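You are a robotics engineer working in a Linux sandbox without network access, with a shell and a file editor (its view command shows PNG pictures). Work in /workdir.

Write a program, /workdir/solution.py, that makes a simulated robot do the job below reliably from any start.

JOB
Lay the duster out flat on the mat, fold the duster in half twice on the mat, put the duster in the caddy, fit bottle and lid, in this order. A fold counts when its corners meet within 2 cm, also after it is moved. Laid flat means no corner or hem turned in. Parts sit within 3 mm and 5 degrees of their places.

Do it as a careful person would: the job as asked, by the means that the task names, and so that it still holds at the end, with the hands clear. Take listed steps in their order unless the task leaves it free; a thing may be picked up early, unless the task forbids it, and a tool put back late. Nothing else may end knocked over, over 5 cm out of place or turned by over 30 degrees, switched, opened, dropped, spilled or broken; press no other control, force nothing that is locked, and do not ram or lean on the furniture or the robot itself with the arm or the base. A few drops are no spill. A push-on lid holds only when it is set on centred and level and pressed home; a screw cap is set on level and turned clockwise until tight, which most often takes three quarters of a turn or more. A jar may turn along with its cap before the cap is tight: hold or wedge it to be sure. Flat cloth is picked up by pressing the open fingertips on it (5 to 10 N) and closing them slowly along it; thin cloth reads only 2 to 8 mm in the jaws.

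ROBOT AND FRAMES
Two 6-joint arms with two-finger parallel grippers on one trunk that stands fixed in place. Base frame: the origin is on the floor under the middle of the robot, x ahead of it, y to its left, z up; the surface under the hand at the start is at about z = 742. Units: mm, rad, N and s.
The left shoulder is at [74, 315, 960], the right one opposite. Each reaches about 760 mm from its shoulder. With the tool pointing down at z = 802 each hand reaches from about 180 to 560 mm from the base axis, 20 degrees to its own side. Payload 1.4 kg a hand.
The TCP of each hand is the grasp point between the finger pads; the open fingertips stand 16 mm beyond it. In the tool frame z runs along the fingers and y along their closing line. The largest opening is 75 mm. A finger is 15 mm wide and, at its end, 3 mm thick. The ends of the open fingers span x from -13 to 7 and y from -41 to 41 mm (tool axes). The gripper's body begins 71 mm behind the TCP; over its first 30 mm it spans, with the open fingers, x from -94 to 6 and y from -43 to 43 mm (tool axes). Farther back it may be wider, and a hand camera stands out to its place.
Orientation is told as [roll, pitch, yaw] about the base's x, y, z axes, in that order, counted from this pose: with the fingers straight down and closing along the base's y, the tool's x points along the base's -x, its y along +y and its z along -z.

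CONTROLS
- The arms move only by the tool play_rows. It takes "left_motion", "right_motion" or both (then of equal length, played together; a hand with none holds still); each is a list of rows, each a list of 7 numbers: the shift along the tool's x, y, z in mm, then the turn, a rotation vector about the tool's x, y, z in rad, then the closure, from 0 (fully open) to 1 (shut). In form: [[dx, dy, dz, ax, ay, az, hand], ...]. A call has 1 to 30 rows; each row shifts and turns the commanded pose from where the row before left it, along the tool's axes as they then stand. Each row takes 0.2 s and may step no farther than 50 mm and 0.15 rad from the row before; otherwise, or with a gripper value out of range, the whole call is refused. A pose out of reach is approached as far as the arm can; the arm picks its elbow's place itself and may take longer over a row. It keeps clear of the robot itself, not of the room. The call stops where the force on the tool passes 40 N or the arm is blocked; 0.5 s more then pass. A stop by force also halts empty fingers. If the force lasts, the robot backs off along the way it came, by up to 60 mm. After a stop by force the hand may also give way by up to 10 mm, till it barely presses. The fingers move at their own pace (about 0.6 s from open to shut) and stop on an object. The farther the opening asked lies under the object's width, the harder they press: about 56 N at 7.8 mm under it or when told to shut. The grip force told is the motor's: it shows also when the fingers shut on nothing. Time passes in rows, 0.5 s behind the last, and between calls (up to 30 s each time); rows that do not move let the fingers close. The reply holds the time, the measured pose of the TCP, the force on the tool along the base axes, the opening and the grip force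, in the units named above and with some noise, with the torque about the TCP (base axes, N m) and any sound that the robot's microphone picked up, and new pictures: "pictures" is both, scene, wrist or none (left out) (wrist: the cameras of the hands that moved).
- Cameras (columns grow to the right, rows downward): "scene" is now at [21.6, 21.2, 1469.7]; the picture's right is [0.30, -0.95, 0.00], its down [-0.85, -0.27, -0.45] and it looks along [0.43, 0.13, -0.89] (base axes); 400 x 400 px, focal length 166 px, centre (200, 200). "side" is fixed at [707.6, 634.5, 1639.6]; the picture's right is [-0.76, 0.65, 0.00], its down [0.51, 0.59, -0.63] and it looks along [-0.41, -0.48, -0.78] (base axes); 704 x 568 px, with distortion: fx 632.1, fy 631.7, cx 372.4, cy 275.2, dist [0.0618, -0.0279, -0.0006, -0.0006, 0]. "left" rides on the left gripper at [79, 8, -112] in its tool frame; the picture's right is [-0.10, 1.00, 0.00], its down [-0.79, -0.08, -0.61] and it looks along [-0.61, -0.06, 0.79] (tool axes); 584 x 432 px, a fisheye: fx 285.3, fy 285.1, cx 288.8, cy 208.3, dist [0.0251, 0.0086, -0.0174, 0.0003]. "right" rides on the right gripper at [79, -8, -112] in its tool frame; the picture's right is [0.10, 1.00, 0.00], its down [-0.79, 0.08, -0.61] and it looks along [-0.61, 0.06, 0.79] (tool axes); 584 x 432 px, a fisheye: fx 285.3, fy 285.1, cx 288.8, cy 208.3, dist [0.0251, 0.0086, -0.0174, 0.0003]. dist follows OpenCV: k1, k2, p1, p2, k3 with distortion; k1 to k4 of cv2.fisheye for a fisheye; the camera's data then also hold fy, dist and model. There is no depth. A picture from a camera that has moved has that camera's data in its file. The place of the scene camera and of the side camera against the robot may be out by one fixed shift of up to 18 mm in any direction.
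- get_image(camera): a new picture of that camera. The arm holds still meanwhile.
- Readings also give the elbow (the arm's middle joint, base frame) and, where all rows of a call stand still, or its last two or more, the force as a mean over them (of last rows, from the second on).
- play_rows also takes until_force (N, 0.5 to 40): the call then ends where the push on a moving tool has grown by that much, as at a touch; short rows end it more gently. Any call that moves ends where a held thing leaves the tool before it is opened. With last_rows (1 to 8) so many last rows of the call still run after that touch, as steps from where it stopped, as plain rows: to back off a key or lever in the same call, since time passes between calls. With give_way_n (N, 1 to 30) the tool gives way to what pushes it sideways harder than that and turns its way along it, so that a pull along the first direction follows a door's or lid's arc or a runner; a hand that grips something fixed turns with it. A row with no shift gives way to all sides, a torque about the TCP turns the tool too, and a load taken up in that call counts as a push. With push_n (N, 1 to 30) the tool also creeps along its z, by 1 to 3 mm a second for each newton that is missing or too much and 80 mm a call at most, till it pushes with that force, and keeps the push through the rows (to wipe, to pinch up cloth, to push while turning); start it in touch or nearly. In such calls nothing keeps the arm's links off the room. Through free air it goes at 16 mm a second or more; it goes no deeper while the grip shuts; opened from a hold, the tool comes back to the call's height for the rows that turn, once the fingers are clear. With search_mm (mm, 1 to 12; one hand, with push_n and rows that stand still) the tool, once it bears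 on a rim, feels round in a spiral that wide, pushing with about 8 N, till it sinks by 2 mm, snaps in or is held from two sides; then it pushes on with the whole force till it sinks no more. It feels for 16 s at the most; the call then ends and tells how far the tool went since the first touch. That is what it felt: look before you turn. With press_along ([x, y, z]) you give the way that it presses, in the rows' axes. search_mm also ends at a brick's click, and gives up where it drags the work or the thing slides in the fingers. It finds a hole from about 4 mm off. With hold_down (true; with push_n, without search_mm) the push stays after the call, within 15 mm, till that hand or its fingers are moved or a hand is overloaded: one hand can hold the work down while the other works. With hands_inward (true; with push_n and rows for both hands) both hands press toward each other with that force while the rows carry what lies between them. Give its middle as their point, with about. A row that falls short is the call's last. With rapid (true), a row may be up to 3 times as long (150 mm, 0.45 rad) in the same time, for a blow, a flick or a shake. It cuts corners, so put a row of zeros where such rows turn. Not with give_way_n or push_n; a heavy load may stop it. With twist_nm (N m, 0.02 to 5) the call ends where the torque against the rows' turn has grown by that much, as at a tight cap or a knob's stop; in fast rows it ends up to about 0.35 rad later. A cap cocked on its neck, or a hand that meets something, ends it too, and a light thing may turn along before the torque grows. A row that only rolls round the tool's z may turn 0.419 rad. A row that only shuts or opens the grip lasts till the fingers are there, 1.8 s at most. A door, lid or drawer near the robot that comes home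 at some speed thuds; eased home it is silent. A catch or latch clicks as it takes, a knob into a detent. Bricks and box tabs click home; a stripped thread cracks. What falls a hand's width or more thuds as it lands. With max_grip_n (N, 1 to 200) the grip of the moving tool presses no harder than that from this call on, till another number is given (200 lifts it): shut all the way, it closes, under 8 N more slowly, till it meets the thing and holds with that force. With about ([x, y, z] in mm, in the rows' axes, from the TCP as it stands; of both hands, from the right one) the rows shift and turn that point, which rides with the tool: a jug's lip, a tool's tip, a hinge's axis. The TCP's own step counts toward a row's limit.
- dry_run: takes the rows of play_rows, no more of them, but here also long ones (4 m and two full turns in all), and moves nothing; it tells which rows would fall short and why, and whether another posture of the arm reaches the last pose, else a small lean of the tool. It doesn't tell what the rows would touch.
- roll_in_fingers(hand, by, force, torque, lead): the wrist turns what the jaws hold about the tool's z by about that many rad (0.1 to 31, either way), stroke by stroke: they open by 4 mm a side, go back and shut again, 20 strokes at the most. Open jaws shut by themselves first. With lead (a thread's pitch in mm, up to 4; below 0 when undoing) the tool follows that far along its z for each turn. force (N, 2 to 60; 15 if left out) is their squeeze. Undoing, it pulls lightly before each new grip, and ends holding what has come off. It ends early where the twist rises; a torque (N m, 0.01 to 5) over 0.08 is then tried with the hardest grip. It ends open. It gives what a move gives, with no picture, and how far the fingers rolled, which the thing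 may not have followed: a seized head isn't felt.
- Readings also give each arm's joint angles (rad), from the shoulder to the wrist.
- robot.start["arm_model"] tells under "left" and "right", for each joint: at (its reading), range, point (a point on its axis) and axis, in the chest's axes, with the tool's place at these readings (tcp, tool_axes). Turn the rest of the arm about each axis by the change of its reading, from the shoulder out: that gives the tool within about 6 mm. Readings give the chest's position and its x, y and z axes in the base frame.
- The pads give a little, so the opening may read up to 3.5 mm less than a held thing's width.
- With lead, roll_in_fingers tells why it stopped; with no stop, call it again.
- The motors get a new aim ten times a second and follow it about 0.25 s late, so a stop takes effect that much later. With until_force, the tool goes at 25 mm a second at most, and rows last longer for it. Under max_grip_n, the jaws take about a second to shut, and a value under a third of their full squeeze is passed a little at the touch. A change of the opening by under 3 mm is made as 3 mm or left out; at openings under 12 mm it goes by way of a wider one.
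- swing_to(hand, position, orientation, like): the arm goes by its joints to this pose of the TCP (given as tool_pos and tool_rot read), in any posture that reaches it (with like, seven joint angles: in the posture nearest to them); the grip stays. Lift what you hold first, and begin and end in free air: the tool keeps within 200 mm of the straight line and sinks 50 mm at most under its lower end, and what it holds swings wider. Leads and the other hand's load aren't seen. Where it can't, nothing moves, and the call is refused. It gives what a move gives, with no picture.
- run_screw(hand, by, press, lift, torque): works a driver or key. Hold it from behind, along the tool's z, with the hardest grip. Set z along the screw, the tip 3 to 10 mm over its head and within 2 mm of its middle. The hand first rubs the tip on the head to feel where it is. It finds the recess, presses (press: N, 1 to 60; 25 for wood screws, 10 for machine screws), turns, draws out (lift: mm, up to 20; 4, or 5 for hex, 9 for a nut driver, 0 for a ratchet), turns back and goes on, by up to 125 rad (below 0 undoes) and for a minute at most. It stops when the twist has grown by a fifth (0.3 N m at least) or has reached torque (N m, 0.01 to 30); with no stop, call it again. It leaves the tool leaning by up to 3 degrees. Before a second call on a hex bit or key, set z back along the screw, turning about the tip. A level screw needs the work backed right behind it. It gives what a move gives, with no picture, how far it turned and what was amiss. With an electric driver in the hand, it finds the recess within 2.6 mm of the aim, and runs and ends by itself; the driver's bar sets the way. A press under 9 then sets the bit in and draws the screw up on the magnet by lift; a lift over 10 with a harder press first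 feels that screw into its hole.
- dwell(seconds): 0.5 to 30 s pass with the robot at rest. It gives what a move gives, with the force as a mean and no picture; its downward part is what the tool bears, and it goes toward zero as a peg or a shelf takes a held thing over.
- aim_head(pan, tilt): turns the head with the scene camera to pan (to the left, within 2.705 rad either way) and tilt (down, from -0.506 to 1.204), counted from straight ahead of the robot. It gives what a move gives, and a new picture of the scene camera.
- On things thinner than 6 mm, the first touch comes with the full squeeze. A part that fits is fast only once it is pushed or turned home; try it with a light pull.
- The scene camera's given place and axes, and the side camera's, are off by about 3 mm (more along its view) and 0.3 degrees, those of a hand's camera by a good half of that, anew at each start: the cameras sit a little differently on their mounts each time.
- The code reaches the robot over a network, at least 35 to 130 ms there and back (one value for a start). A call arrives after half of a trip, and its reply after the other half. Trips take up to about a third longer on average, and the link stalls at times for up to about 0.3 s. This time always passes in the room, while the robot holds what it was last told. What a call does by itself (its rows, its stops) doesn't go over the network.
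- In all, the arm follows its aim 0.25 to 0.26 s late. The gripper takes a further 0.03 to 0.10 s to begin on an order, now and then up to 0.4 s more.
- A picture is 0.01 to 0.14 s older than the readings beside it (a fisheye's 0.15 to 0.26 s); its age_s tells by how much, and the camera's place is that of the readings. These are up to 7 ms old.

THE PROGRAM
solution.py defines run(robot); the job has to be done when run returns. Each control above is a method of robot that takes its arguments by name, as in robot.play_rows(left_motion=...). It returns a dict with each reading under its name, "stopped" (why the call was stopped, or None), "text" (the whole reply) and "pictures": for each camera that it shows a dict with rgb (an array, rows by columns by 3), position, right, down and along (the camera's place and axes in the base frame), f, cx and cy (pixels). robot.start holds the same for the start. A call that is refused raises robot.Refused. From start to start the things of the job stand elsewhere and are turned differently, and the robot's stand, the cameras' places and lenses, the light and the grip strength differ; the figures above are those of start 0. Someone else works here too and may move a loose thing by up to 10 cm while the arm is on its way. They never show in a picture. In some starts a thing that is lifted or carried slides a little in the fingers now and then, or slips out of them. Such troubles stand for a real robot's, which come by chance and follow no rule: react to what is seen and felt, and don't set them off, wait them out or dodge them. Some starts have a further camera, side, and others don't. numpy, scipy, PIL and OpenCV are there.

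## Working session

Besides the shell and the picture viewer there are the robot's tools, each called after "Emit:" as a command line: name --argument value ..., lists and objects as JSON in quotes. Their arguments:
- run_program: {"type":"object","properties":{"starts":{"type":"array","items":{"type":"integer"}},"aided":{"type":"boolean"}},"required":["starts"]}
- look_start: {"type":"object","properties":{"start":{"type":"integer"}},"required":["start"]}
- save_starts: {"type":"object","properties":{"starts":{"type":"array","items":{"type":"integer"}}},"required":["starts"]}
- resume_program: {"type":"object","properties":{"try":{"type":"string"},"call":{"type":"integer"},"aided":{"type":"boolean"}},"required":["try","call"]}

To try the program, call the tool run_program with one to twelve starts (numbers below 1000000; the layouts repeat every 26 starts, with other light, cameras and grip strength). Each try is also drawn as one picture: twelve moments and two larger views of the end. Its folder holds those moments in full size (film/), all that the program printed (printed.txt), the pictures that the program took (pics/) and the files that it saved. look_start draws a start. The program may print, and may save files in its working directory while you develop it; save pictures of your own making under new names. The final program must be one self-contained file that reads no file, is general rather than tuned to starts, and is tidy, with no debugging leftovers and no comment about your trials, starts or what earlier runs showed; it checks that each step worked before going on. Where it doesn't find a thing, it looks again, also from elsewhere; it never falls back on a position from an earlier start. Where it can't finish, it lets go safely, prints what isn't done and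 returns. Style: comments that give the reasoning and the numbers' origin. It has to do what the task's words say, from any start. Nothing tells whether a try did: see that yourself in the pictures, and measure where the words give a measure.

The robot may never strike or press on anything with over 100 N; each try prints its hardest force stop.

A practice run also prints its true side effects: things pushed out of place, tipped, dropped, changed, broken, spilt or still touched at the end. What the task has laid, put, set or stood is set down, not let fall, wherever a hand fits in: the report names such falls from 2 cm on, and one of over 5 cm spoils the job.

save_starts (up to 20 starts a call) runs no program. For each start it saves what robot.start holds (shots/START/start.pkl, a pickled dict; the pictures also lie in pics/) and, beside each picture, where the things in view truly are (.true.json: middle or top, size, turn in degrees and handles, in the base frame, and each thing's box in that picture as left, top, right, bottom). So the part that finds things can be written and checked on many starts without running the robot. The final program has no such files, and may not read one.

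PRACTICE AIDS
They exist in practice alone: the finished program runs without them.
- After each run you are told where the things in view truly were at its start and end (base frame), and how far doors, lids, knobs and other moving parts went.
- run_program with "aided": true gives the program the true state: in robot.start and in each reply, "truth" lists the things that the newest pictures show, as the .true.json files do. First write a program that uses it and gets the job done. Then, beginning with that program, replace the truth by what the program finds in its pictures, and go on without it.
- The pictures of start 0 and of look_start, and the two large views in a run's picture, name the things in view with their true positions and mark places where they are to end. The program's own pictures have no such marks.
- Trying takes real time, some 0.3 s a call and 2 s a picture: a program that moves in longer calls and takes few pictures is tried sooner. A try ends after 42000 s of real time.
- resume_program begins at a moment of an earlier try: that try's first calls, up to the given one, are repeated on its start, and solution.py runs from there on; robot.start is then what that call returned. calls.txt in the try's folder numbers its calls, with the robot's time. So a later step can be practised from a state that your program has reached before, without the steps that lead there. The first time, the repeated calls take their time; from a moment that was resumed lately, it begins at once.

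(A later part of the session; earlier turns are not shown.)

View /workdir/v/a.png

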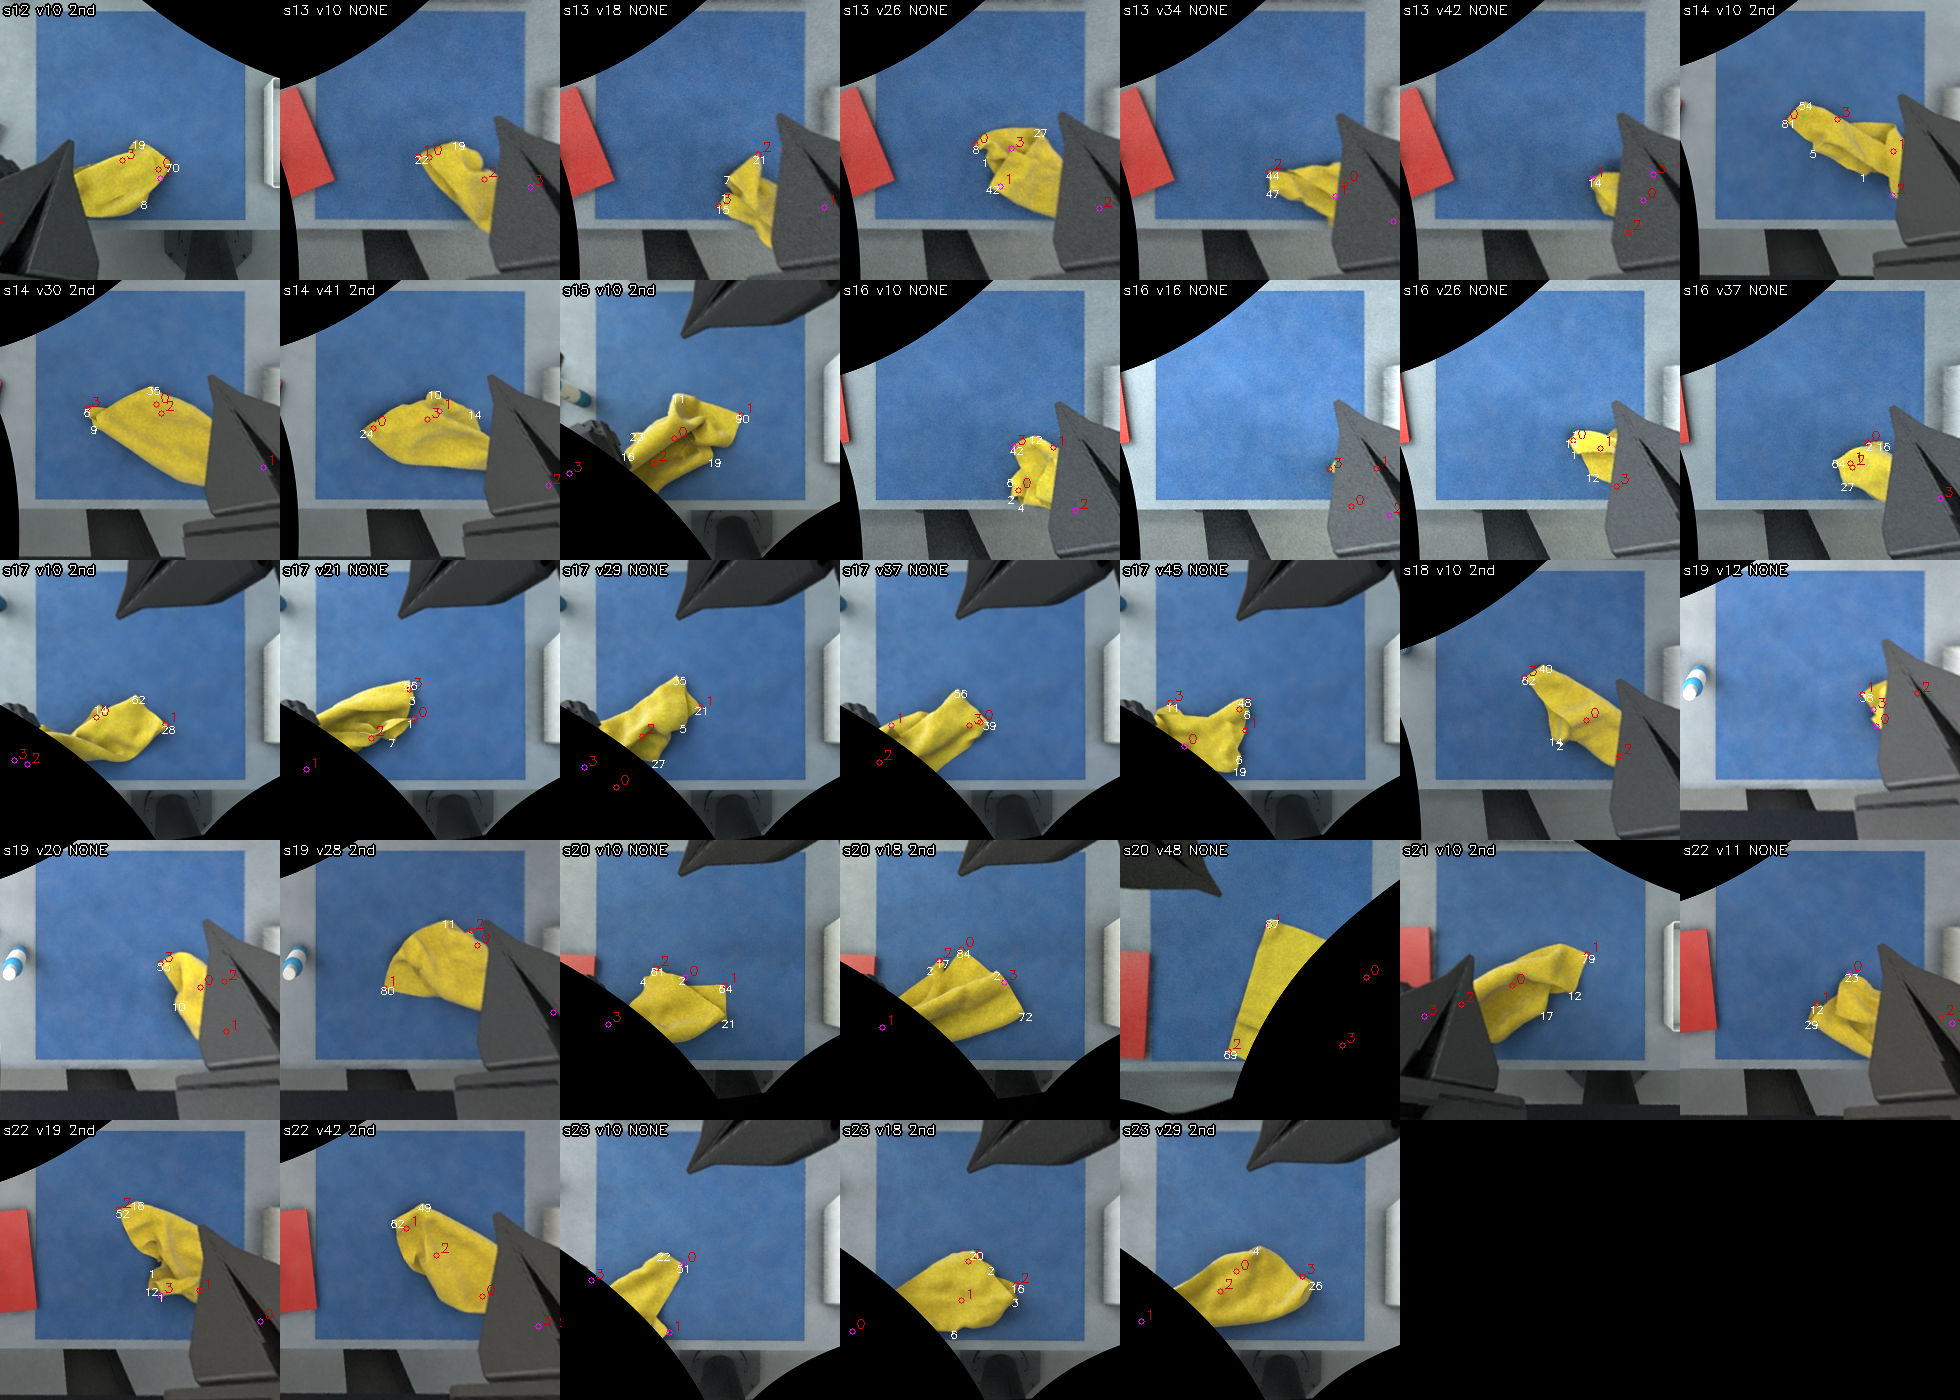

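View /workdir/runs/011_start16/film.png

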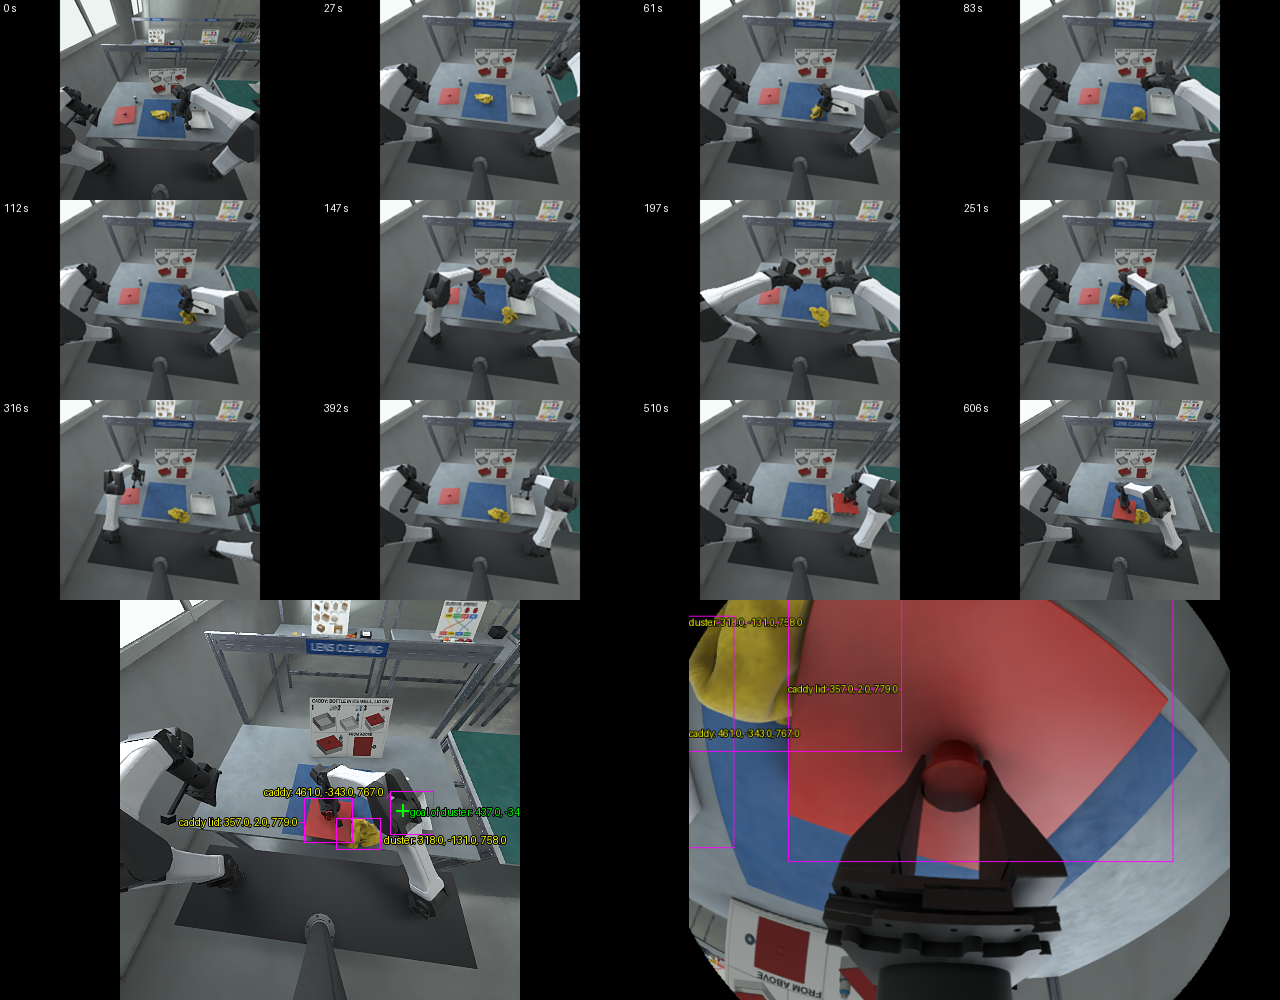

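```bash
cd /workdir; for s in 12 13 14 15 16 17 18 19 20 21 22 23; do grep -A2 PINCH runs/011_start$s/dev.txt | grep -v '^--' | sed 's/^\[[0-9]* /[/; s/shift.*F/F/; s/\[ *[0-9.]* *-\?[0-9.]* *7[0-9.]* *\] q/q/' | awk -v s=$s '/PINCH/{printf "%s%s %s", (n++?"\n":""), s, $0; next} /shut|lifted/{printf " %s %s %s", $2,$3,$4}' ; echo; done | sed 's/PINCH //; s/Corner/C/; s/cost [0-9.]* //' | cut -c1-170
```

```text
12 [54s] left C q 0.18 angle 1.73 own 2 48.19 bite 40 draw -20.00 yaw -36 pitch 0.20 F [-7.1  2.3  9. ] shut [2.4]  lifted [2.4] 
12 [84s] right C q 0.70 angle 1.77 own 0 23.13 bite 40 draw 20.00 yaw 59 pitch 0.25 F [-4.5 -4.4  7.8] shut [1.4]  lifted [0.7] 
12 [94s] right C q 0.70 angle 1.77 own 0 24.77 bite 44 draw 22.00 yaw 59 pitch 0.25 F [0.2 1.9 8.9] shut [3.8]  lifted [2.4] 
12 [138s] left C q 0.53 angle 1.66 own 2 42.85 bite 44 draw -22.00 yaw -87 pitch 0.55 F [-11.    0.5   9.4]
12 [138s] right C q 0.76 angle 1.62 own 3 3.32 bite 44 draw -22.00 yaw 38 pitch 0.30 F [-7.9 -6.2  7.7] shut [0.0, 2.1] lifted [0.0, 2.1]
12 [149s] left C q 0.53 angle 1.66 own 2 48.07 bite 48 draw -23.52 yaw -76 pitch 0.45 F [-2.4 -0.5  8.1] shut [1.8]  lifted [1.8] 
12 [197s] left C q 0.45 angle 1.12 own 1 38.41 bite 48 draw 24.00 yaw 58 pitch -0.00 F [-8.4  3.6  9.9]
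12 [197s] right C q 0.42 angle 1.49 own 0 6.11 bite 48 draw 24.00 yaw -8 pitch -0.00 F [-4.9 -0.3  6.3] shut [7.3, 7.3] lifted [2.4, 1.8]
12 [240s] left C q 0.43 angle 1.65 own 2 30.55 bite 40 draw -19.60 yaw 70 pitch -0.00 F [-0.3  1.3 10.5]
12 [240s] right C q 0.96 angle 1.62 own 3 4.95 bite 40 draw -20.00 yaw 81 pitch -0.00 F [1.6 0.4 8.7] shut [5.9, 2.1] lifted [2.8, 2.1]
12 [285s] left C q 0.60 angle 1.68 own 1 35.83 bite 44 draw 22.00 yaw 78 pitch -0.00 F [-3.6  1.7  9.8]
12 [285s] right C q 1.00 angle 1.47 own 0 1.27 bite 44 draw 22.00 yaw 2 pitch 0.40 F [-2.4 -1.8  7.9] shut [6.6, 2.1] lifted [2.4, 2.1]
13 [47s] right C q 0.34 angle 1.65 own 3 40.11 bite 44 draw 22.00 yaw 142 pitch -0.00 F [-6.7 -6.8  8. ] shut [1.8]  lifted [1.8] 
13 [99s] right C q 0.59 angle 1.58 own 1 1.83 bite 48 draw 24.00 yaw 122 pitch -0.00 F [ 0.1 -1.5  8.2] shut [3.0]  lifted [2.8] 
13 [152s] right C q 0.54 angle 1.30 own 2 3.92 bite 40 draw 20.00 yaw 39 pitch -0.00 F [ 2.5  1.8 10.4] shut [2.3]  lifted [2.3] 
13 [207s] right C q 0.34 angle 2.10 own 3 64.81 bite 44 draw 22.00 yaw 127 pitch -0.00 F [-2.3 -1.4  9.2] shut [3.7]  lifted [2.1] 
13 [262s] right Spot q 0.00 angle 0.00 own 3 56.30 bite 48 draw 0.00 yaw 21 pitch -0.00 F [ 0.5  0.6 12.9] shut [6.0]  lifted [2.3] 
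14 [47s] right C q 0.44 angle 1.42 own 1 6.24 bite 48 draw 24.00 yaw 75 pitch 0.05 F [1.6 0.6 8.6] shut [9.1]  lifted [8.8] 
14 [75s] left C q 0.81 angle 1.67 own 0 3.28 bite 48 draw -24.00 yaw -44 pitch -0.00 F [-1.  -0.3  9.2] shut [2.1]  lifted [2.1] 
14 [120s] left C q 0.43 angle 1.93 own 0 26.87 bite 40 draw -20.00 yaw 8 pitch 0.50 F [-3.8  1.2  7.3]
14 [120s] right C q 1.00 angle 1.57 own 3 1.37 bite 40 draw 20.00 yaw -53 pitch -0.00 F [-2.9 -1.1  8.3] shut [1.6, 0.0] lifted [1.6, 0.0]
14 [132s] right C q 1.00 angle 1.57 own 3 2.50 bite 44 draw -22.00 yaw 36 pitch 0.15 F [-0.2 -0.8  6.4] shut [2.1]  lifted [2.1] 
14 [181s] right C q 0.99 angle 1.62 own 1 3.70 bite 44 draw 22.00 yaw 108 pitch 0.20 F [-0.4  0.9 10.7] shut [6.8]  lifted [2.3] 
14 [214s] left C q 0.35 angle 2.11 own 0 37.14 bite 44 draw 22.00 yaw 21 pitch -0.00 F [-7.   6.  16.6] shut [2.6]  lifted [2.6] 
14 [256s] right C q 1.00 angle 1.63 own 2 1.98 bite 48 draw -24.00 yaw 62 pitch -0.00 F [-4.5 -2.6 12.2] shut [4.4]  lifted [2.1] 
14 [290s] left C q 0.24 angle 1.57 own 0 23.12 bite 44 draw -22.00 yaw -54 pitch -0.00 F [-3.9  2.9 19.8] shut [2.3]  lifted [2.3] 
15 [52s] left C q 0.51 angle 1.56 own 3 39.12 bite 40 draw -20.00 yaw -9 pitch -0.00 F [ 3.6 -0.9 12.9] shut [2.2]  lifted [2.2] 
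15 [81s] right C q 0.90 angle 1.58 own 1 1.10 bite 40 draw 20.00 yaw -20 pitch 0.20 F [2.9 2.9 8.2] shut [7.0]  lifted [7.0] 
15 [132s] left C q 0.75 angle 1.28 own 3 4.57 bite 44 draw -22.00 yaw 32 pitch 0.45 F [-4.3  0.7  9.3]
15 [132s] right C q 0.85 angle 1.64 own 0 3.20 bite 44 draw -22.00 yaw 46 pitch 0.35 F [-1.6 -2.1  7.7] shut [4.3, 1.9] lifted [1.9, 1.9]
15 [173s] left C q 1.00 angle 1.52 own 2 2.10 bite 48 draw -24.00 yaw 1 pitch 0.05 F [ 8.6 -0.8 11.3]
15 [173s] right C q 0.44 angle 1.81 own 1 7.40 bite 48 draw 24.00 yaw 94 pitch -0.00 F [-2.1 -0.6  7.4] shut [2.4, 2.2] lifted [2.4, 2.2]
15 [217s] left C q 0.86 angle 1.56 own 3 2.63 bite 40 draw -20.00 yaw 15 pitch -0.00 F [ 0.4  0.4 11.7]
15 [217s] right C q 0.56 angle 1.52 own 0 4.49 bite 40 draw 20.00 yaw 26 pitch -0.00 F [ 2.  -0.3  8.3] shut [2.2, 2.2] lifted [2.2, 2.2]
15 [262s] left Spot q 0.00 angle 0.00 own 2 140.46 bite 44.00 draw 0.00 yaw -93 pitch -0.00 F [-0.4  0.2 10. ]
15 [262s] right Spot q 0.00 angle 0.00 own 0 144.66 bite 44.00 draw 0.00 yaw 86 pitch -0.00 F [-0.6  1.   7.9] shut [1.9, 2.2] lifted [1.9, 2.2]
16 [45s] right C q 0.30 angle 1.50 own 1 8.31 bite 44 draw 22.00 yaw 93 pitch -0.00 F [ 5.2  4.8 10.1] shut [5.6]  lifted [3.2] 
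16 [93s] right C q 0.23 angle 2.41 own 1 49.21 bite 48 draw 24.00 yaw -23 pitch -0.00 F [-2.2 -3.  13.9] shut [7.2]  lifted [6.0] 
16 [158s] right C q 0.13 angle 1.72 own 3 4.67 bite 40 draw -20.00 yaw 28 pitch -0.00 F [-1.1 -0.8 11.1] shut [3.2]  lifted [3.2] 
16 [217s] right C q 0.27 angle 1.87 own 1 37.23 bite 44 draw -22.00 yaw -23 pitch -0.00 F [ 2.   0.  12.5] shut [8.4]  lifted [7.6] 
16 [257s] right Spot q 0.00 angle 0.00 own 3 35.25 bite 48 draw 0.00 yaw 77 pitch 0.05 F [-1.5 -1.3  8.3] shut [4.4]  lifted [3.6] 
17 [53s] left C q 0.34 angle 1.56 own 3 2.07 bite 48 draw -24.00 yaw -50 pitch -0.00 F [ 4.3 -2.6  9.5] shut [5.0]  lifted [2.5] 
17 [81s] right C q 0.62 angle 1.65 own 1 78.78 bite 48 draw -24.00 yaw -53 pitch -0.10 F [ 0.4 -0.8  7.8] shut [2.1]  lifted [2.1] 
17 [127s] left C q 0.76 angle 1.35 own 1 6.43 bite 40 draw 20.00 yaw -44 pitch 0.70 F [ 0.9 -0.6  8.9] shut [2.5]  lifted [2.5] 
17 [180s] left C q 0.42 angle 1.67 own 3 24.26 bite 44 draw 22.00 yaw 24 pitch -0.00 F [ 1.6  0.4 10.2] shut [2.1]  lifted [2.1] 
17 [234s] left C q 0.61 angle 1.67 own 1 73.13 bite 48 draw 24.00 yaw 27 pitch -0.00 F [0.3 0.2 9.6] shut [4.2]  lifted [2.3] 
17 [292s] left C q 0.44 angle 1.30 own 0 66.58 bite 40 draw -20.00 yaw -68 pitch -0.00 F [ 2.7 -2.4  9.8] shut [2.1]  lifted [2.1] 
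18 [48s] right C q 0.26 angle 2.00 own 1 3.68 bite 40 draw 20.00 yaw 74 pitch 0.15 F [ 1.8 -0.7  8. ] shut [2.1]  lifted [2.1] 
18 [78s] left C q 0.62 angle 1.52 own 3 1.77 bite 40 draw -20.00 yaw -50 pitch 0.10 F [1.  0.2 6. ] shut [2.1]  lifted [2.1] 
18 [121s] left C q 0.71 angle 1.87 own 0 2.80 bite 44 draw 22.00 yaw -44 pitch 0.10 F [-3.1  1.1  6.1]
18 [121s] right C q 0.15 angle 1.59 own 1 12.83 bite 44 draw 21.56 yaw 51 pitch 0.35 F [3.9 0.6 8.7] shut [2.1, 6.6] lifted [2.1, 1.8]
18 [166s] left C q 1.00 angle 1.50 own 3 1.32 bite 48 draw -24.00 yaw 18 pitch -0.00 F [-1.7  2.3  7.8]
18 [166s] right C q 1.00 angle 1.53 own 2 2.26 bite 48 draw 24.00 yaw 14 pitch 0.25 F [8.9 4.6 9.1] shut [2.1, 2.1] lifted [2.1, 2.1]
18 [207s] left C q 1.00 angle 1.50 own 3 2.63 bite 40 draw -20.00 yaw 2 pitch 0.35 F [-2.6  1.1  7.7]
18 [207s] right C q 0.84 angle 1.84 own 2 4.07 bite 40 draw 20.00 yaw -4 pitch 0.60 F [3.  0.6 8.8] shut [0.0, 2.1] lifted [0.0, 2.1]
18 [218s] left C q 1.00 angle 1.50 own 3 3.09 bite 44 draw -22.00 yaw 2 pitch 0.35 F [-4.5  0.8  6.9] shut [2.1]  lifted [2.1] 
18 [259s] left Spot q 0.00 angle 0.00 own 3 123.00 bite 44.00 draw 0.00 yaw -94 pitch -0.00 F [ 1.9 -1.4  7.6]
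18 [259s] right Spot q 0.00 angle 0.00 own 1 130.14 bite 44.00 draw 0.00 yaw 85 pitch -0.00 F [4.4 2.1 9.7] shut [6.9, 8.1] lifted [2.4, 7.5]
19 [53s] right C q 0.46 angle 2.29 own 1 6.27 bite 44 draw 22.00 yaw 108 pitch -0.00 F [-0.8  0.5 12.6] shut [3.5]  lifted [3.1] 
19 [111s] right C q 0.13 angle 1.73 own 2 91.27 bite 48 draw 24.00 yaw -41 pitch -0.00 F [-0.5  1.3 16.1] shut [5.9]  lifted [3.5] 
19 [167s] right C q 0.83 angle 1.62 own 3 3.27 bite 40 draw 20.00 yaw 119 pitch -0.00 F [ 1.3  1.3 11.2] shut [2.1]  lifted [2.1] 
19 [200s] left C q 0.80 angle 1.61 own 1 2.93 bite 40 draw -20.00 yaw -14 pitch -0.00 F [-0.9  1.3  9.7] shut [2.1]  lifted [2.1] 
19 [250s] left C q 0.62 angle 1.53 own 1 2.12 bite 44 draw -22.00 yaw 35 pitch -0.00 F [ 0.6  2.5 11. ]
19 [250s] right C q 0.87 angle 1.65 own 0 3.06 bite 44 draw -22.00 yaw -52 pitch -0.00 F [ 2.5  0.9 11. ] shut [2.4, 2.1] lifted [2.1, 2.1]
19 [292s] left Spot q 0.00 angle 0.00 own 2 143.19 bite 44.00 draw 0.00 yaw -76 pitch -0.00 F [ 0.8 -1.4  9.8]
19 [292s] right Spot q 0.00 angle 0.00 own 0 124.29 bite 44.00 draw 0.00 yaw 103 pitch -0.00 F [ 0.4 -1.6  9.2] shut [2.1, 2.1] lifted [2.1, 2.1]
19 [331s] right Spot q 0.00 angle 0.00 own 1 204.50 bite 44.00 draw 0.00 yaw 14 pitch -0.00 F [-0.1 -0.5 12.7] shut [3.5]  lifted [1.8] 
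19 [368s] right Spot q 0.00 angle 0.00 own 0 132.44 bite 44.00 draw 0.00 yaw 78 pitch -0.00 F [ 3.2  2.6 13.5] shut [6.6]  lifted [1.8] 
20 [49s] left C q 0.23 angle 1.86 own 3 44.16 bite 48 draw 24.00 yaw 61 pitch -0.00 F [1.9 0.4 8.6] shut [2.0]  lifted [2.0] 
20 [104s] left C q 0.88 angle 1.64 own 1 3.25 bite 40 draw 20.00 yaw 0 pitch -0.00 F [-2.5  2.1  9.7] shut [2.3]  lifted [2.3] 
20 [134s] right C q 0.72 angle 1.69 own 3 74.68 bite 40 draw 19.61 yaw -51 pitch -0.00 F [ 3.1  2.1 10.4] shut [2.7]  lifted [2.7] 
20 [192s] left C q 1.00 angle 1.59 own 2 2.69 bite 44 draw -21.56 yaw 53 pitch -0.00 F [ 1.  -0.3  9.5]
20 [192s] right C q 0.23 angle 1.41 own 3 40.54 bite 44 draw 21.56 yaw 21 pitch 0.40 F [-0.5 -0.8  9.4] shut [2.0, 3.9] lifted [2.0, 3.9]
20 [249s] left C q 0.66 angle 1.48 own 1 5.10 bite 48 draw 24.00 yaw 64 pitch -0.00 F [0.1 0.  2.4]
20 [249s] right C q 1.00 angle 1.67 own 2 2.22 bite 48 draw 24.00 yaw 158 pitch -0.00 F [0.5 2.1 1.4] shut [0.0, 0.0] lifted [0.0, 0.0]
20 [257s] left C q 0.66 angle 1.48 own 1 2.37 bite 40 draw 20.00 yaw 64 pitch -0.00 F [ 2.2 -0.4  1.3] shut [0.0]  lifted [0.0] 
20 [267s] left C q 0.66 angle 1.48 own 1 2.80 bite 44 draw 22.00 yaw 64 pitch -0.00 F [-6.9  1.8 -0.8] shut [0.0]  lifted [0.0] 
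20 [277s] right C q 1.00 angle 1.67 own 2 6.27 bite 40 draw 20.00 yaw 158 pitch -0.00 F [0.4 0.5 2.3] shut [0.0]  lifted [0.0] 
20 [286s] right C q 1.00 angle 1.67 own 2 3.23 bite 44 draw 22.00 yaw 158 pitch -0.00 F [1.5 3.6 2.3] shut [0.0]  lifted [0.0] 
21 [55s] left C q 0.34 angle 1.46 own 3 13.77 bite 40 draw -20.00 yaw -81 pitch -0.00 F [-2.3  0.4 10.1] shut [1.7]  lifted [1.7] 
21 [84s] right C q 0.79 angle 1.55 own 1 0.80 bite 40 draw 20.00 yaw 65 pitch 0.20 F [-7.5 -7.2  8.4] shut [2.1]  lifted [2.1] 
21 [135s] left C q 0.25 angle 1.54 own 3 3.69 bite 44 draw -22.00 yaw -66 pitch 0.25 F [ 0.9 -1.1  8.9]
21 [135s] right C q 0.59 angle 1.79 own 0 3.46 bite 44 draw -22.00 yaw 49 pitch 0.40 F [ 5.2  4.4 10.1] shut [1.7, 2.1] lifted [1.7, 2.1]
21 [180s] left C q 1.00 angle 1.58 own 2 7.23 bite 48 draw -24.00 yaw -14 pitch 0.05 F [ 3.6  2.9 11.1]
21 [180s] right C q 1.00 angle 1.58 own 1 3.90 bite 48 draw 24.00 yaw -13 pitch -0.00 F [-2.9 -3.3  8.9] shut [2.1, 1.7] lifted [2.1, 1.7]
21 [224s] left C q 0.90 angle 1.71 own 2 3.39 bite 40 draw -20.00 yaw 3 pitch 0.35 F [-5.3  3.9 10.2]
21 [224s] right C q 0.59 angle 2.18 own 1 3.54 bite 40 draw 19.60 yaw -4 pitch 0.75 F [2.2 1.8 7.9] shut [2.1, 0.0] lifted [2.1, 0.0]
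21 [258s] left Spot q 0.00 angle 0.00 own 3 119.63 bite 44.00 draw 0.00 yaw -84 pitch -0.00 F [-6.4  0.8 26.1]
21 [258s] right Spot q 0.00 angle 0.00 own 0 141.02 bite 44.00 draw 0.00 yaw 95 pitch 0.10 F [-1.   0.1 10.1] shut [4.9, 4.4] lifted [2.1, 2.1]
21 [298s] left Spot q 0.00 angle 0.00 own 3 191.06 bite 44.00 draw 0.00 yaw 3 pitch -0.00 F [-3.6  2.7 28.9] shut [1.9] 
21 [338s] right Spot q 0.00 angle 0.00 own 1 56.41 bite 44.00 draw 0.00 yaw 103 pitch -0.00 F [-7.  -4.7 11.1] shut [2.7]  lifted [2.7] 
22 [55s] right C q 0.45 angle 1.58 own 3 23.36 bite 44 draw 22.00 yaw 140 pitch -0.00 F [-2.5 -0.8  8.8] shut [2.2]  lifted [2.2] 
22 [112s] right C q 0.73 angle 1.79 own 0 6.21 bite 48 draw -24.00 yaw -12 pitch -0.00 F [-0.1 -0.1 10.9] shut [7.5]  lifted [7.8] 
22 [144s] left C q 0.52 angle 1.78 own 2 2.43 bite 48 draw -23.52 yaw -64 pitch 0.20 F [ 3.1 -3.7  8.4] shut [2.0]  lifted [2.0] 
22 [194s] left C q 0.38 angle 1.63 own 1 2.70 bite 44 draw -21.56 yaw 29 pitch 0.45 F [ 1.3 -0.4  9.8] shut [4.5]  lifted [4.2] 
22 [205s] right C q 0.12 angle 1.08 own 0 2.92 bite 45 draw 0.00 yaw 79 pitch 0.45 F [-9.1  0.1  8.3] shut [2.0]  lifted [2.0] 
22 [251s] right C q 0.43 angle 1.61 own 1 2.08 bite 44 draw -22.00 yaw 6 pitch -0.00 F [-1.6 -1.   1.4] shut [2.2]  lifted [2.2] 
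22 [282s] left C q 0.49 angle 2.01 own 1 51.29 bite 44 draw -21.96 yaw -143 pitch -0.00 F [-0.7  0.6  2.2] shut [0.0]  lifted [0.0] 
22 [294s] left C q 0.49 angle 2.01 own 1 52.40 bite 48 draw -23.96 yaw -143 pitch -0.20 F [-0.7  1.2  1.7] shut [0.0]  lifted [0.0] 
22 [307s] left C q 0.49 angle 2.01 own 1 54.52 bite 40 draw -20.00 yaw -31 pitch 0.35 F [-1.9  0.5  2. ] shut [2.2]  lifted [2.2] 
23 [53s] left C q 0.43 angle 1.84 own 2 62.74 bite 48 draw 24.00 yaw 74 pitch -0.00 F [-0.1 -0.8  8.2] shut [4.4]  lifted [4.0] 
23 [109s] left C q 0.65 angle 1.60 own 0 5.58 bite 40 draw 20.00 yaw 71 pitch -0.00 F [-0.2  0.3  7.5] shut [2.2]  lifted [2.2] 
23 [142s] right C q 0.16 angle 1.94 own 2 18.40 bite 40 draw 20.00 yaw -22 pitch -0.00 F [-1.9 -1.5  9.7] shut [3.7] 
23 [189s] left C q 0.78 angle 1.64 own 1 2.68 bite 44 draw -22.00 yaw 30 pitch -0.00 F [0.5 0.6 9.9] shut [2.2]  lifted [2.2] 
23 [219s] right C q 0.26 angle 1.64 own 3 22.15 bite 44 draw 22.00 yaw -25 pitch -0.00 F [ 2.5  1.3 10.3] shut [0.0]  lifted [0.0] 
23 [231s] right C q 0.26 angle 1.64 own 3 26.90 bite 48 draw 24.00 yaw -25 pitch -0.00 F [ 0.8 -1.2 11. ] shut [4.8]  lifted [3.7] 
23 [277s] left C q 1.00 angle 1.63 own 2 2.18 bite 48 draw -23.52 yaw 32 pitch -0.00 F [ 3.1 -1.1 10.1]
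23 [277s] right C q 0.46 angle 1.32 own 3 25.79 bite 48 draw 24.00 yaw 20 pitch 0.20 F [2.8 1.1 9. ] shut [2.0, 2.2] lifted [2.0, 2.2]
23 [319s] left Spot q 0.00 angle 0.00 own 1 141.19 bite 44.00 draw 0.00 yaw -97 pitch -0.00 F [ 0.6 -0.2  9. ]
23 [319s] right Spot q 0.00 angle 0.00 own 3 90.39 bite 44.00 draw 0.00 yaw 82 pitch -0.00 F [ 1.4  1.  11.7] shut [2.2, 2.2] lifted [2.2, 2.2]
23 [355s] right Spot q 0.00 angle 0.00 own 0 196.56 bite 44.00 draw 0.00 yaw -9 pitch -0.00 F [ 0.6 -0.3 11.7] shut [2.0]  lifted [2.0] 
23 [395s] right Spot q 0.00 angle 0.00 own 2 140.29 bite 44.00 draw 0.00 yaw 50 pitch -0.00 F [-1.  -0.9 12.9] shut [7.5]  lifted [2.2] 
```

```bash
cd /workdir; sed -n '/ROUND 2/,/FLATTEN/p' runs/011_start20/dev.txt | sed 's/\[\[.*//' | cut -c1-230; grep -n "" runs/011_start20/calls.txt | sed -n '100,135p' | cut -c1-200
```

```text
[91 176s] ROUND 2 spread 0.53 true 0.53 top 768.00 gaps [193.8 209.6 246.5 107.9 138.9 234.7] unseen 0 [1.0, 0.23, 0.13, 0.11, 0.11, 0.07]  style 1 False 1
[91 176s] pair 0.29 0.16
[94 187s] view 30 pinch left 180 [-0.6  0.8 -0.1 -0.   0.  -0. ] 
[95 187s] view 31 pinch right 64 [-0.1  0.3 -0.3 -0.   0.  -0. ] 
[99 192s] PINCH left Corner [383.7  61.2 748.2] q 1.00 angle 1.59 own 2 2.69 bite 44 draw -21.56 cost 0.58 yaw 53 pitch -0.00 shift [-0.3  0.2  0. ] err [-2.1  1.   4. ] F [ 1.  -0.3  9.5]
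[99 192s] PINCH right Corner [ 583.4 -121.3  762.4] q 0.23 angle 1.41 own 3 40.54 bite 44 draw 21.56 cost 1.13 yaw 21 pitch 0.40 shift [ 0.6 -0.7  0. ] err [-0.8 -1.5  6.3] F [-0.5 -0.8  9.4]
[100 194s] shut [2.0, 3.9]
[101 196s] lifted [2.0, 3.9]
[103 201s] stretch 178.89 175.76 [ 9.2 -4.4  5.2] [6.  4.2 2.1]
[104 202s] stretch 198.89 179.53 [ 7.8 -5.6  5.1] [-3.6  0.7 -4.3]
[105 202s] view 32 hang_scene   
[106 202s] view 33 hang_side   
[106 202s] lay way -1 start 225.00 end -167.33 twist -1.00 width 175.53 release 1
[110 213s] view 34 landed left 0 [0. 0. 0. 0. 0. 0.] 
[110 213s]   tips left [259.7 140.8 746.3] w 2.00
[111 213s] view 35 landed right 0 [0. 0. 0. 0. 0. 0.] 
[111 213s]   tips right [270.4 -33.  751. ] w 3.90
[113 215s] view 36 opened left 0 [0. 0. 0. 0. 0. 0.] 
[113 215s]   tips left [260.1 159.1 746.3] w 44.50
[114 215s] view 37 opened right 0 [0. 0. 0. 0. 0. 0.] 
[114 215s]   tips right [260.1 -41.2 747.4] w 44.10
[118 224s] view 38 look_at left 205 [-0.1 -1.9 -0.6 -0.1  0.1 -0.4] 
[119 224s] view 39 look_at right 151 [ 0.4 -0.7  0.2  0.  -0.1 -0.1] 
[121 229s] view 40 look_at left 99 [ 1.   0.1 -0.3 -0.  -0.1 -0. ] 
[122 229s] view 41 look_at right 127 [ 0.2 -1.  -0.2 -0.2 -0.  -0.1] 
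[122 229s] ROUND 3 spread 0.75 true 0.75 top 763.00 gaps [219.7 261.9 227.3 145.5 313.2 279.3] unseen 0 [1.0, 0.66, 0.19, 0.13, 0.08, 0.04]  style 2 False 2
[122 229s] pair 0.28 0.06
[125 243s] view 42 pinch left 0 [0. 0. 0. 0. 0. 0.] 
[126 243s] view 43 pinch right 75 [-0.4  0.2  0.3  0.1 -0.   0. ] 
[130 249s] PINCH left Corner [482.1  78.7 753.8] q 0.66 angle 1.48 own 1 5.10 bite 48 draw 24.00 cost 0.10 yaw 64 pitch -0.00 shift [5.4 6.7 0. ] err [  4.6  75.2 112.1] F [0.1 0.  2.4]
[130 249s] PINCH right Corner [238.8 160.8 743.9] q 1.00 angle 1.67 own 2 2.22 bite 48 draw 24.00 cost 0.80 yaw 158 pitch -0.00 shift [-0.3 -0.6  0. ] err [ -0.4   2.1 104.3] F [0.5 2.1 1.4]
[131 251s] shut [0.0, 0.0]
[132 252s] lifted [0.0, 0.0]
[134 254s] view 44 pinch left 198 [-1.1 -4.2 -2.4  0.1 -0.1 -0.7] 
[138 257s] PINCH left Corner [482.1  78.7 753.8] q 0.66 angle 1.48 own 1 2.37 bite 40 draw 20.00 cost 0.00 yaw 64 pitch -0.00 shift [1.3 1.4 0. ] err [  2.   84.2 142.1] F [ 2.2 -0.4  1.3]
[139 259s] shut [0.0]
[140 260s] lifted [0.0]
[142 262s] view 45 pinch left 196 [ 0.4  0.5 -1.3  0.2 -0.1  0.1] 
[146 267s] PINCH left Corner [482.1  78.7 753.8] q 0.66 angle 1.48 own 1 2.80 bite 44 draw 22.00 cost 0.00 yaw 64 pitch -0.00 shift [1.  0.9 0. ] err [  5.3  52.8 123.9] F [-6.9  1.8 -0.8]
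[147 269s] shut [0.0]
[148 270s] lifted [0.0]
[150 272s] view 46 pinch right 66 [ 2.8 -0.2 -0.3 -0.  -0.1 -0.1] 
[154 277s] PINCH right Corner [238.8 160.8 743.9] q 1.00 angle 1.67 own 2 6.27 bite 40 draw 20.00 cost 0.00 yaw 158 pitch -0.00 shift [-2.2 -5.5  0. ] err [ -8.1   9.8 108.2] F [0.4 0.5 2.3]
[155 279s] shut [0.0]
[156 280s] lifted [0.0]
[158 281s] view 47 pinch right 68 [ 5.1 -1.4 -0.2  0.  -0.1 -0.4] 
[162 286s] PINCH right Corner [238.8 160.8 743.9] q 1.00 angle 1.67 own 2 3.23 bite 44 draw 22.00 cost 0.00 yaw 158 pitch -0.00 shift [-0.4 -2.   0. ] err [-30.1  38.1 117.5] F [1.5 3.6 2.3]
[163 289s] shut [0.0]
[164 289s] lifted [0.0]
[166 292s] view 48 look_at left 0 [0. 0. 0. 0. 0. 0.] 
[167 292s] view 49 look_at right 83 [ 1.1  0.1  0.1 -0.  -0.1  0.1] 
[169 295s] view 50 look_at left 199 [ 2.7  1.6 -4.5  0.3  0.   0. ] 
[170 295s] view 51 look_at right 80 [ 2.5 -0.5  0.  -0.  -0.1 -0.2] 
[172 298s] view 52 look_at left 199 [ 0.7 -0.2  2.1 -0.2 -0.3 -0.2] 
[173 298s] view 53 look_at right 64 [ 1.5  0.5  0.5  0.1 -0.1  0.2] 
[173 298s] ROUND 4 spread 0.34 true 0.75 top 763.00 gaps [219.7 261.9 227.3 145.5 313.2 279.3] unseen 396 [0.89, 0.87, 0.2]  style 0 False 0
[173 298s] FLATTEN ENDED 0.34
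100:100 194.3 s play_rows
101:101 195.9 s play_rows
102:102 200.1 s play_rows
103:103 201.0 s play_rows
104:104 202.2 s play_rows
105:105 202.3 s get_image
106:106 202.3 s get_image
107:107 209.3 s play_rows
108:108 211.5 s play_rows
109:109 212.7 s play_rows
110:110 212.7 s get_image
111:111 212.8 s get_image
112:112 214.6 s play_rows
113:113 214.7 s get_image
114:114 214.8 s get_image
115:115 216.6 s play_rows
116:116 218.4 s play_rows
117:117 224.1 s play_rows
118:118 224.2 s get_image
119:119 224.3 s get_image
120:120 229.4 s play_rows
121:121 229.5 s get_image
122:122 229.6 s get_image
123:123 239.6 s play_rows
124:124 243.4 s play_rows
125:125 243.4 s get_image
126:126 243.6 s get_image
127:127 245.3 s play_rows
128:128 246.3 s play_rows
129:129 247.5 s play_rows
130:130 248.9 s play_rows
131:131 251.1 s play_rows
132:132 252.3 s play_rows
133:133 253.7 s play_rows
134:134 253.7 s get_image
135:135 254.6 s play_rows
```

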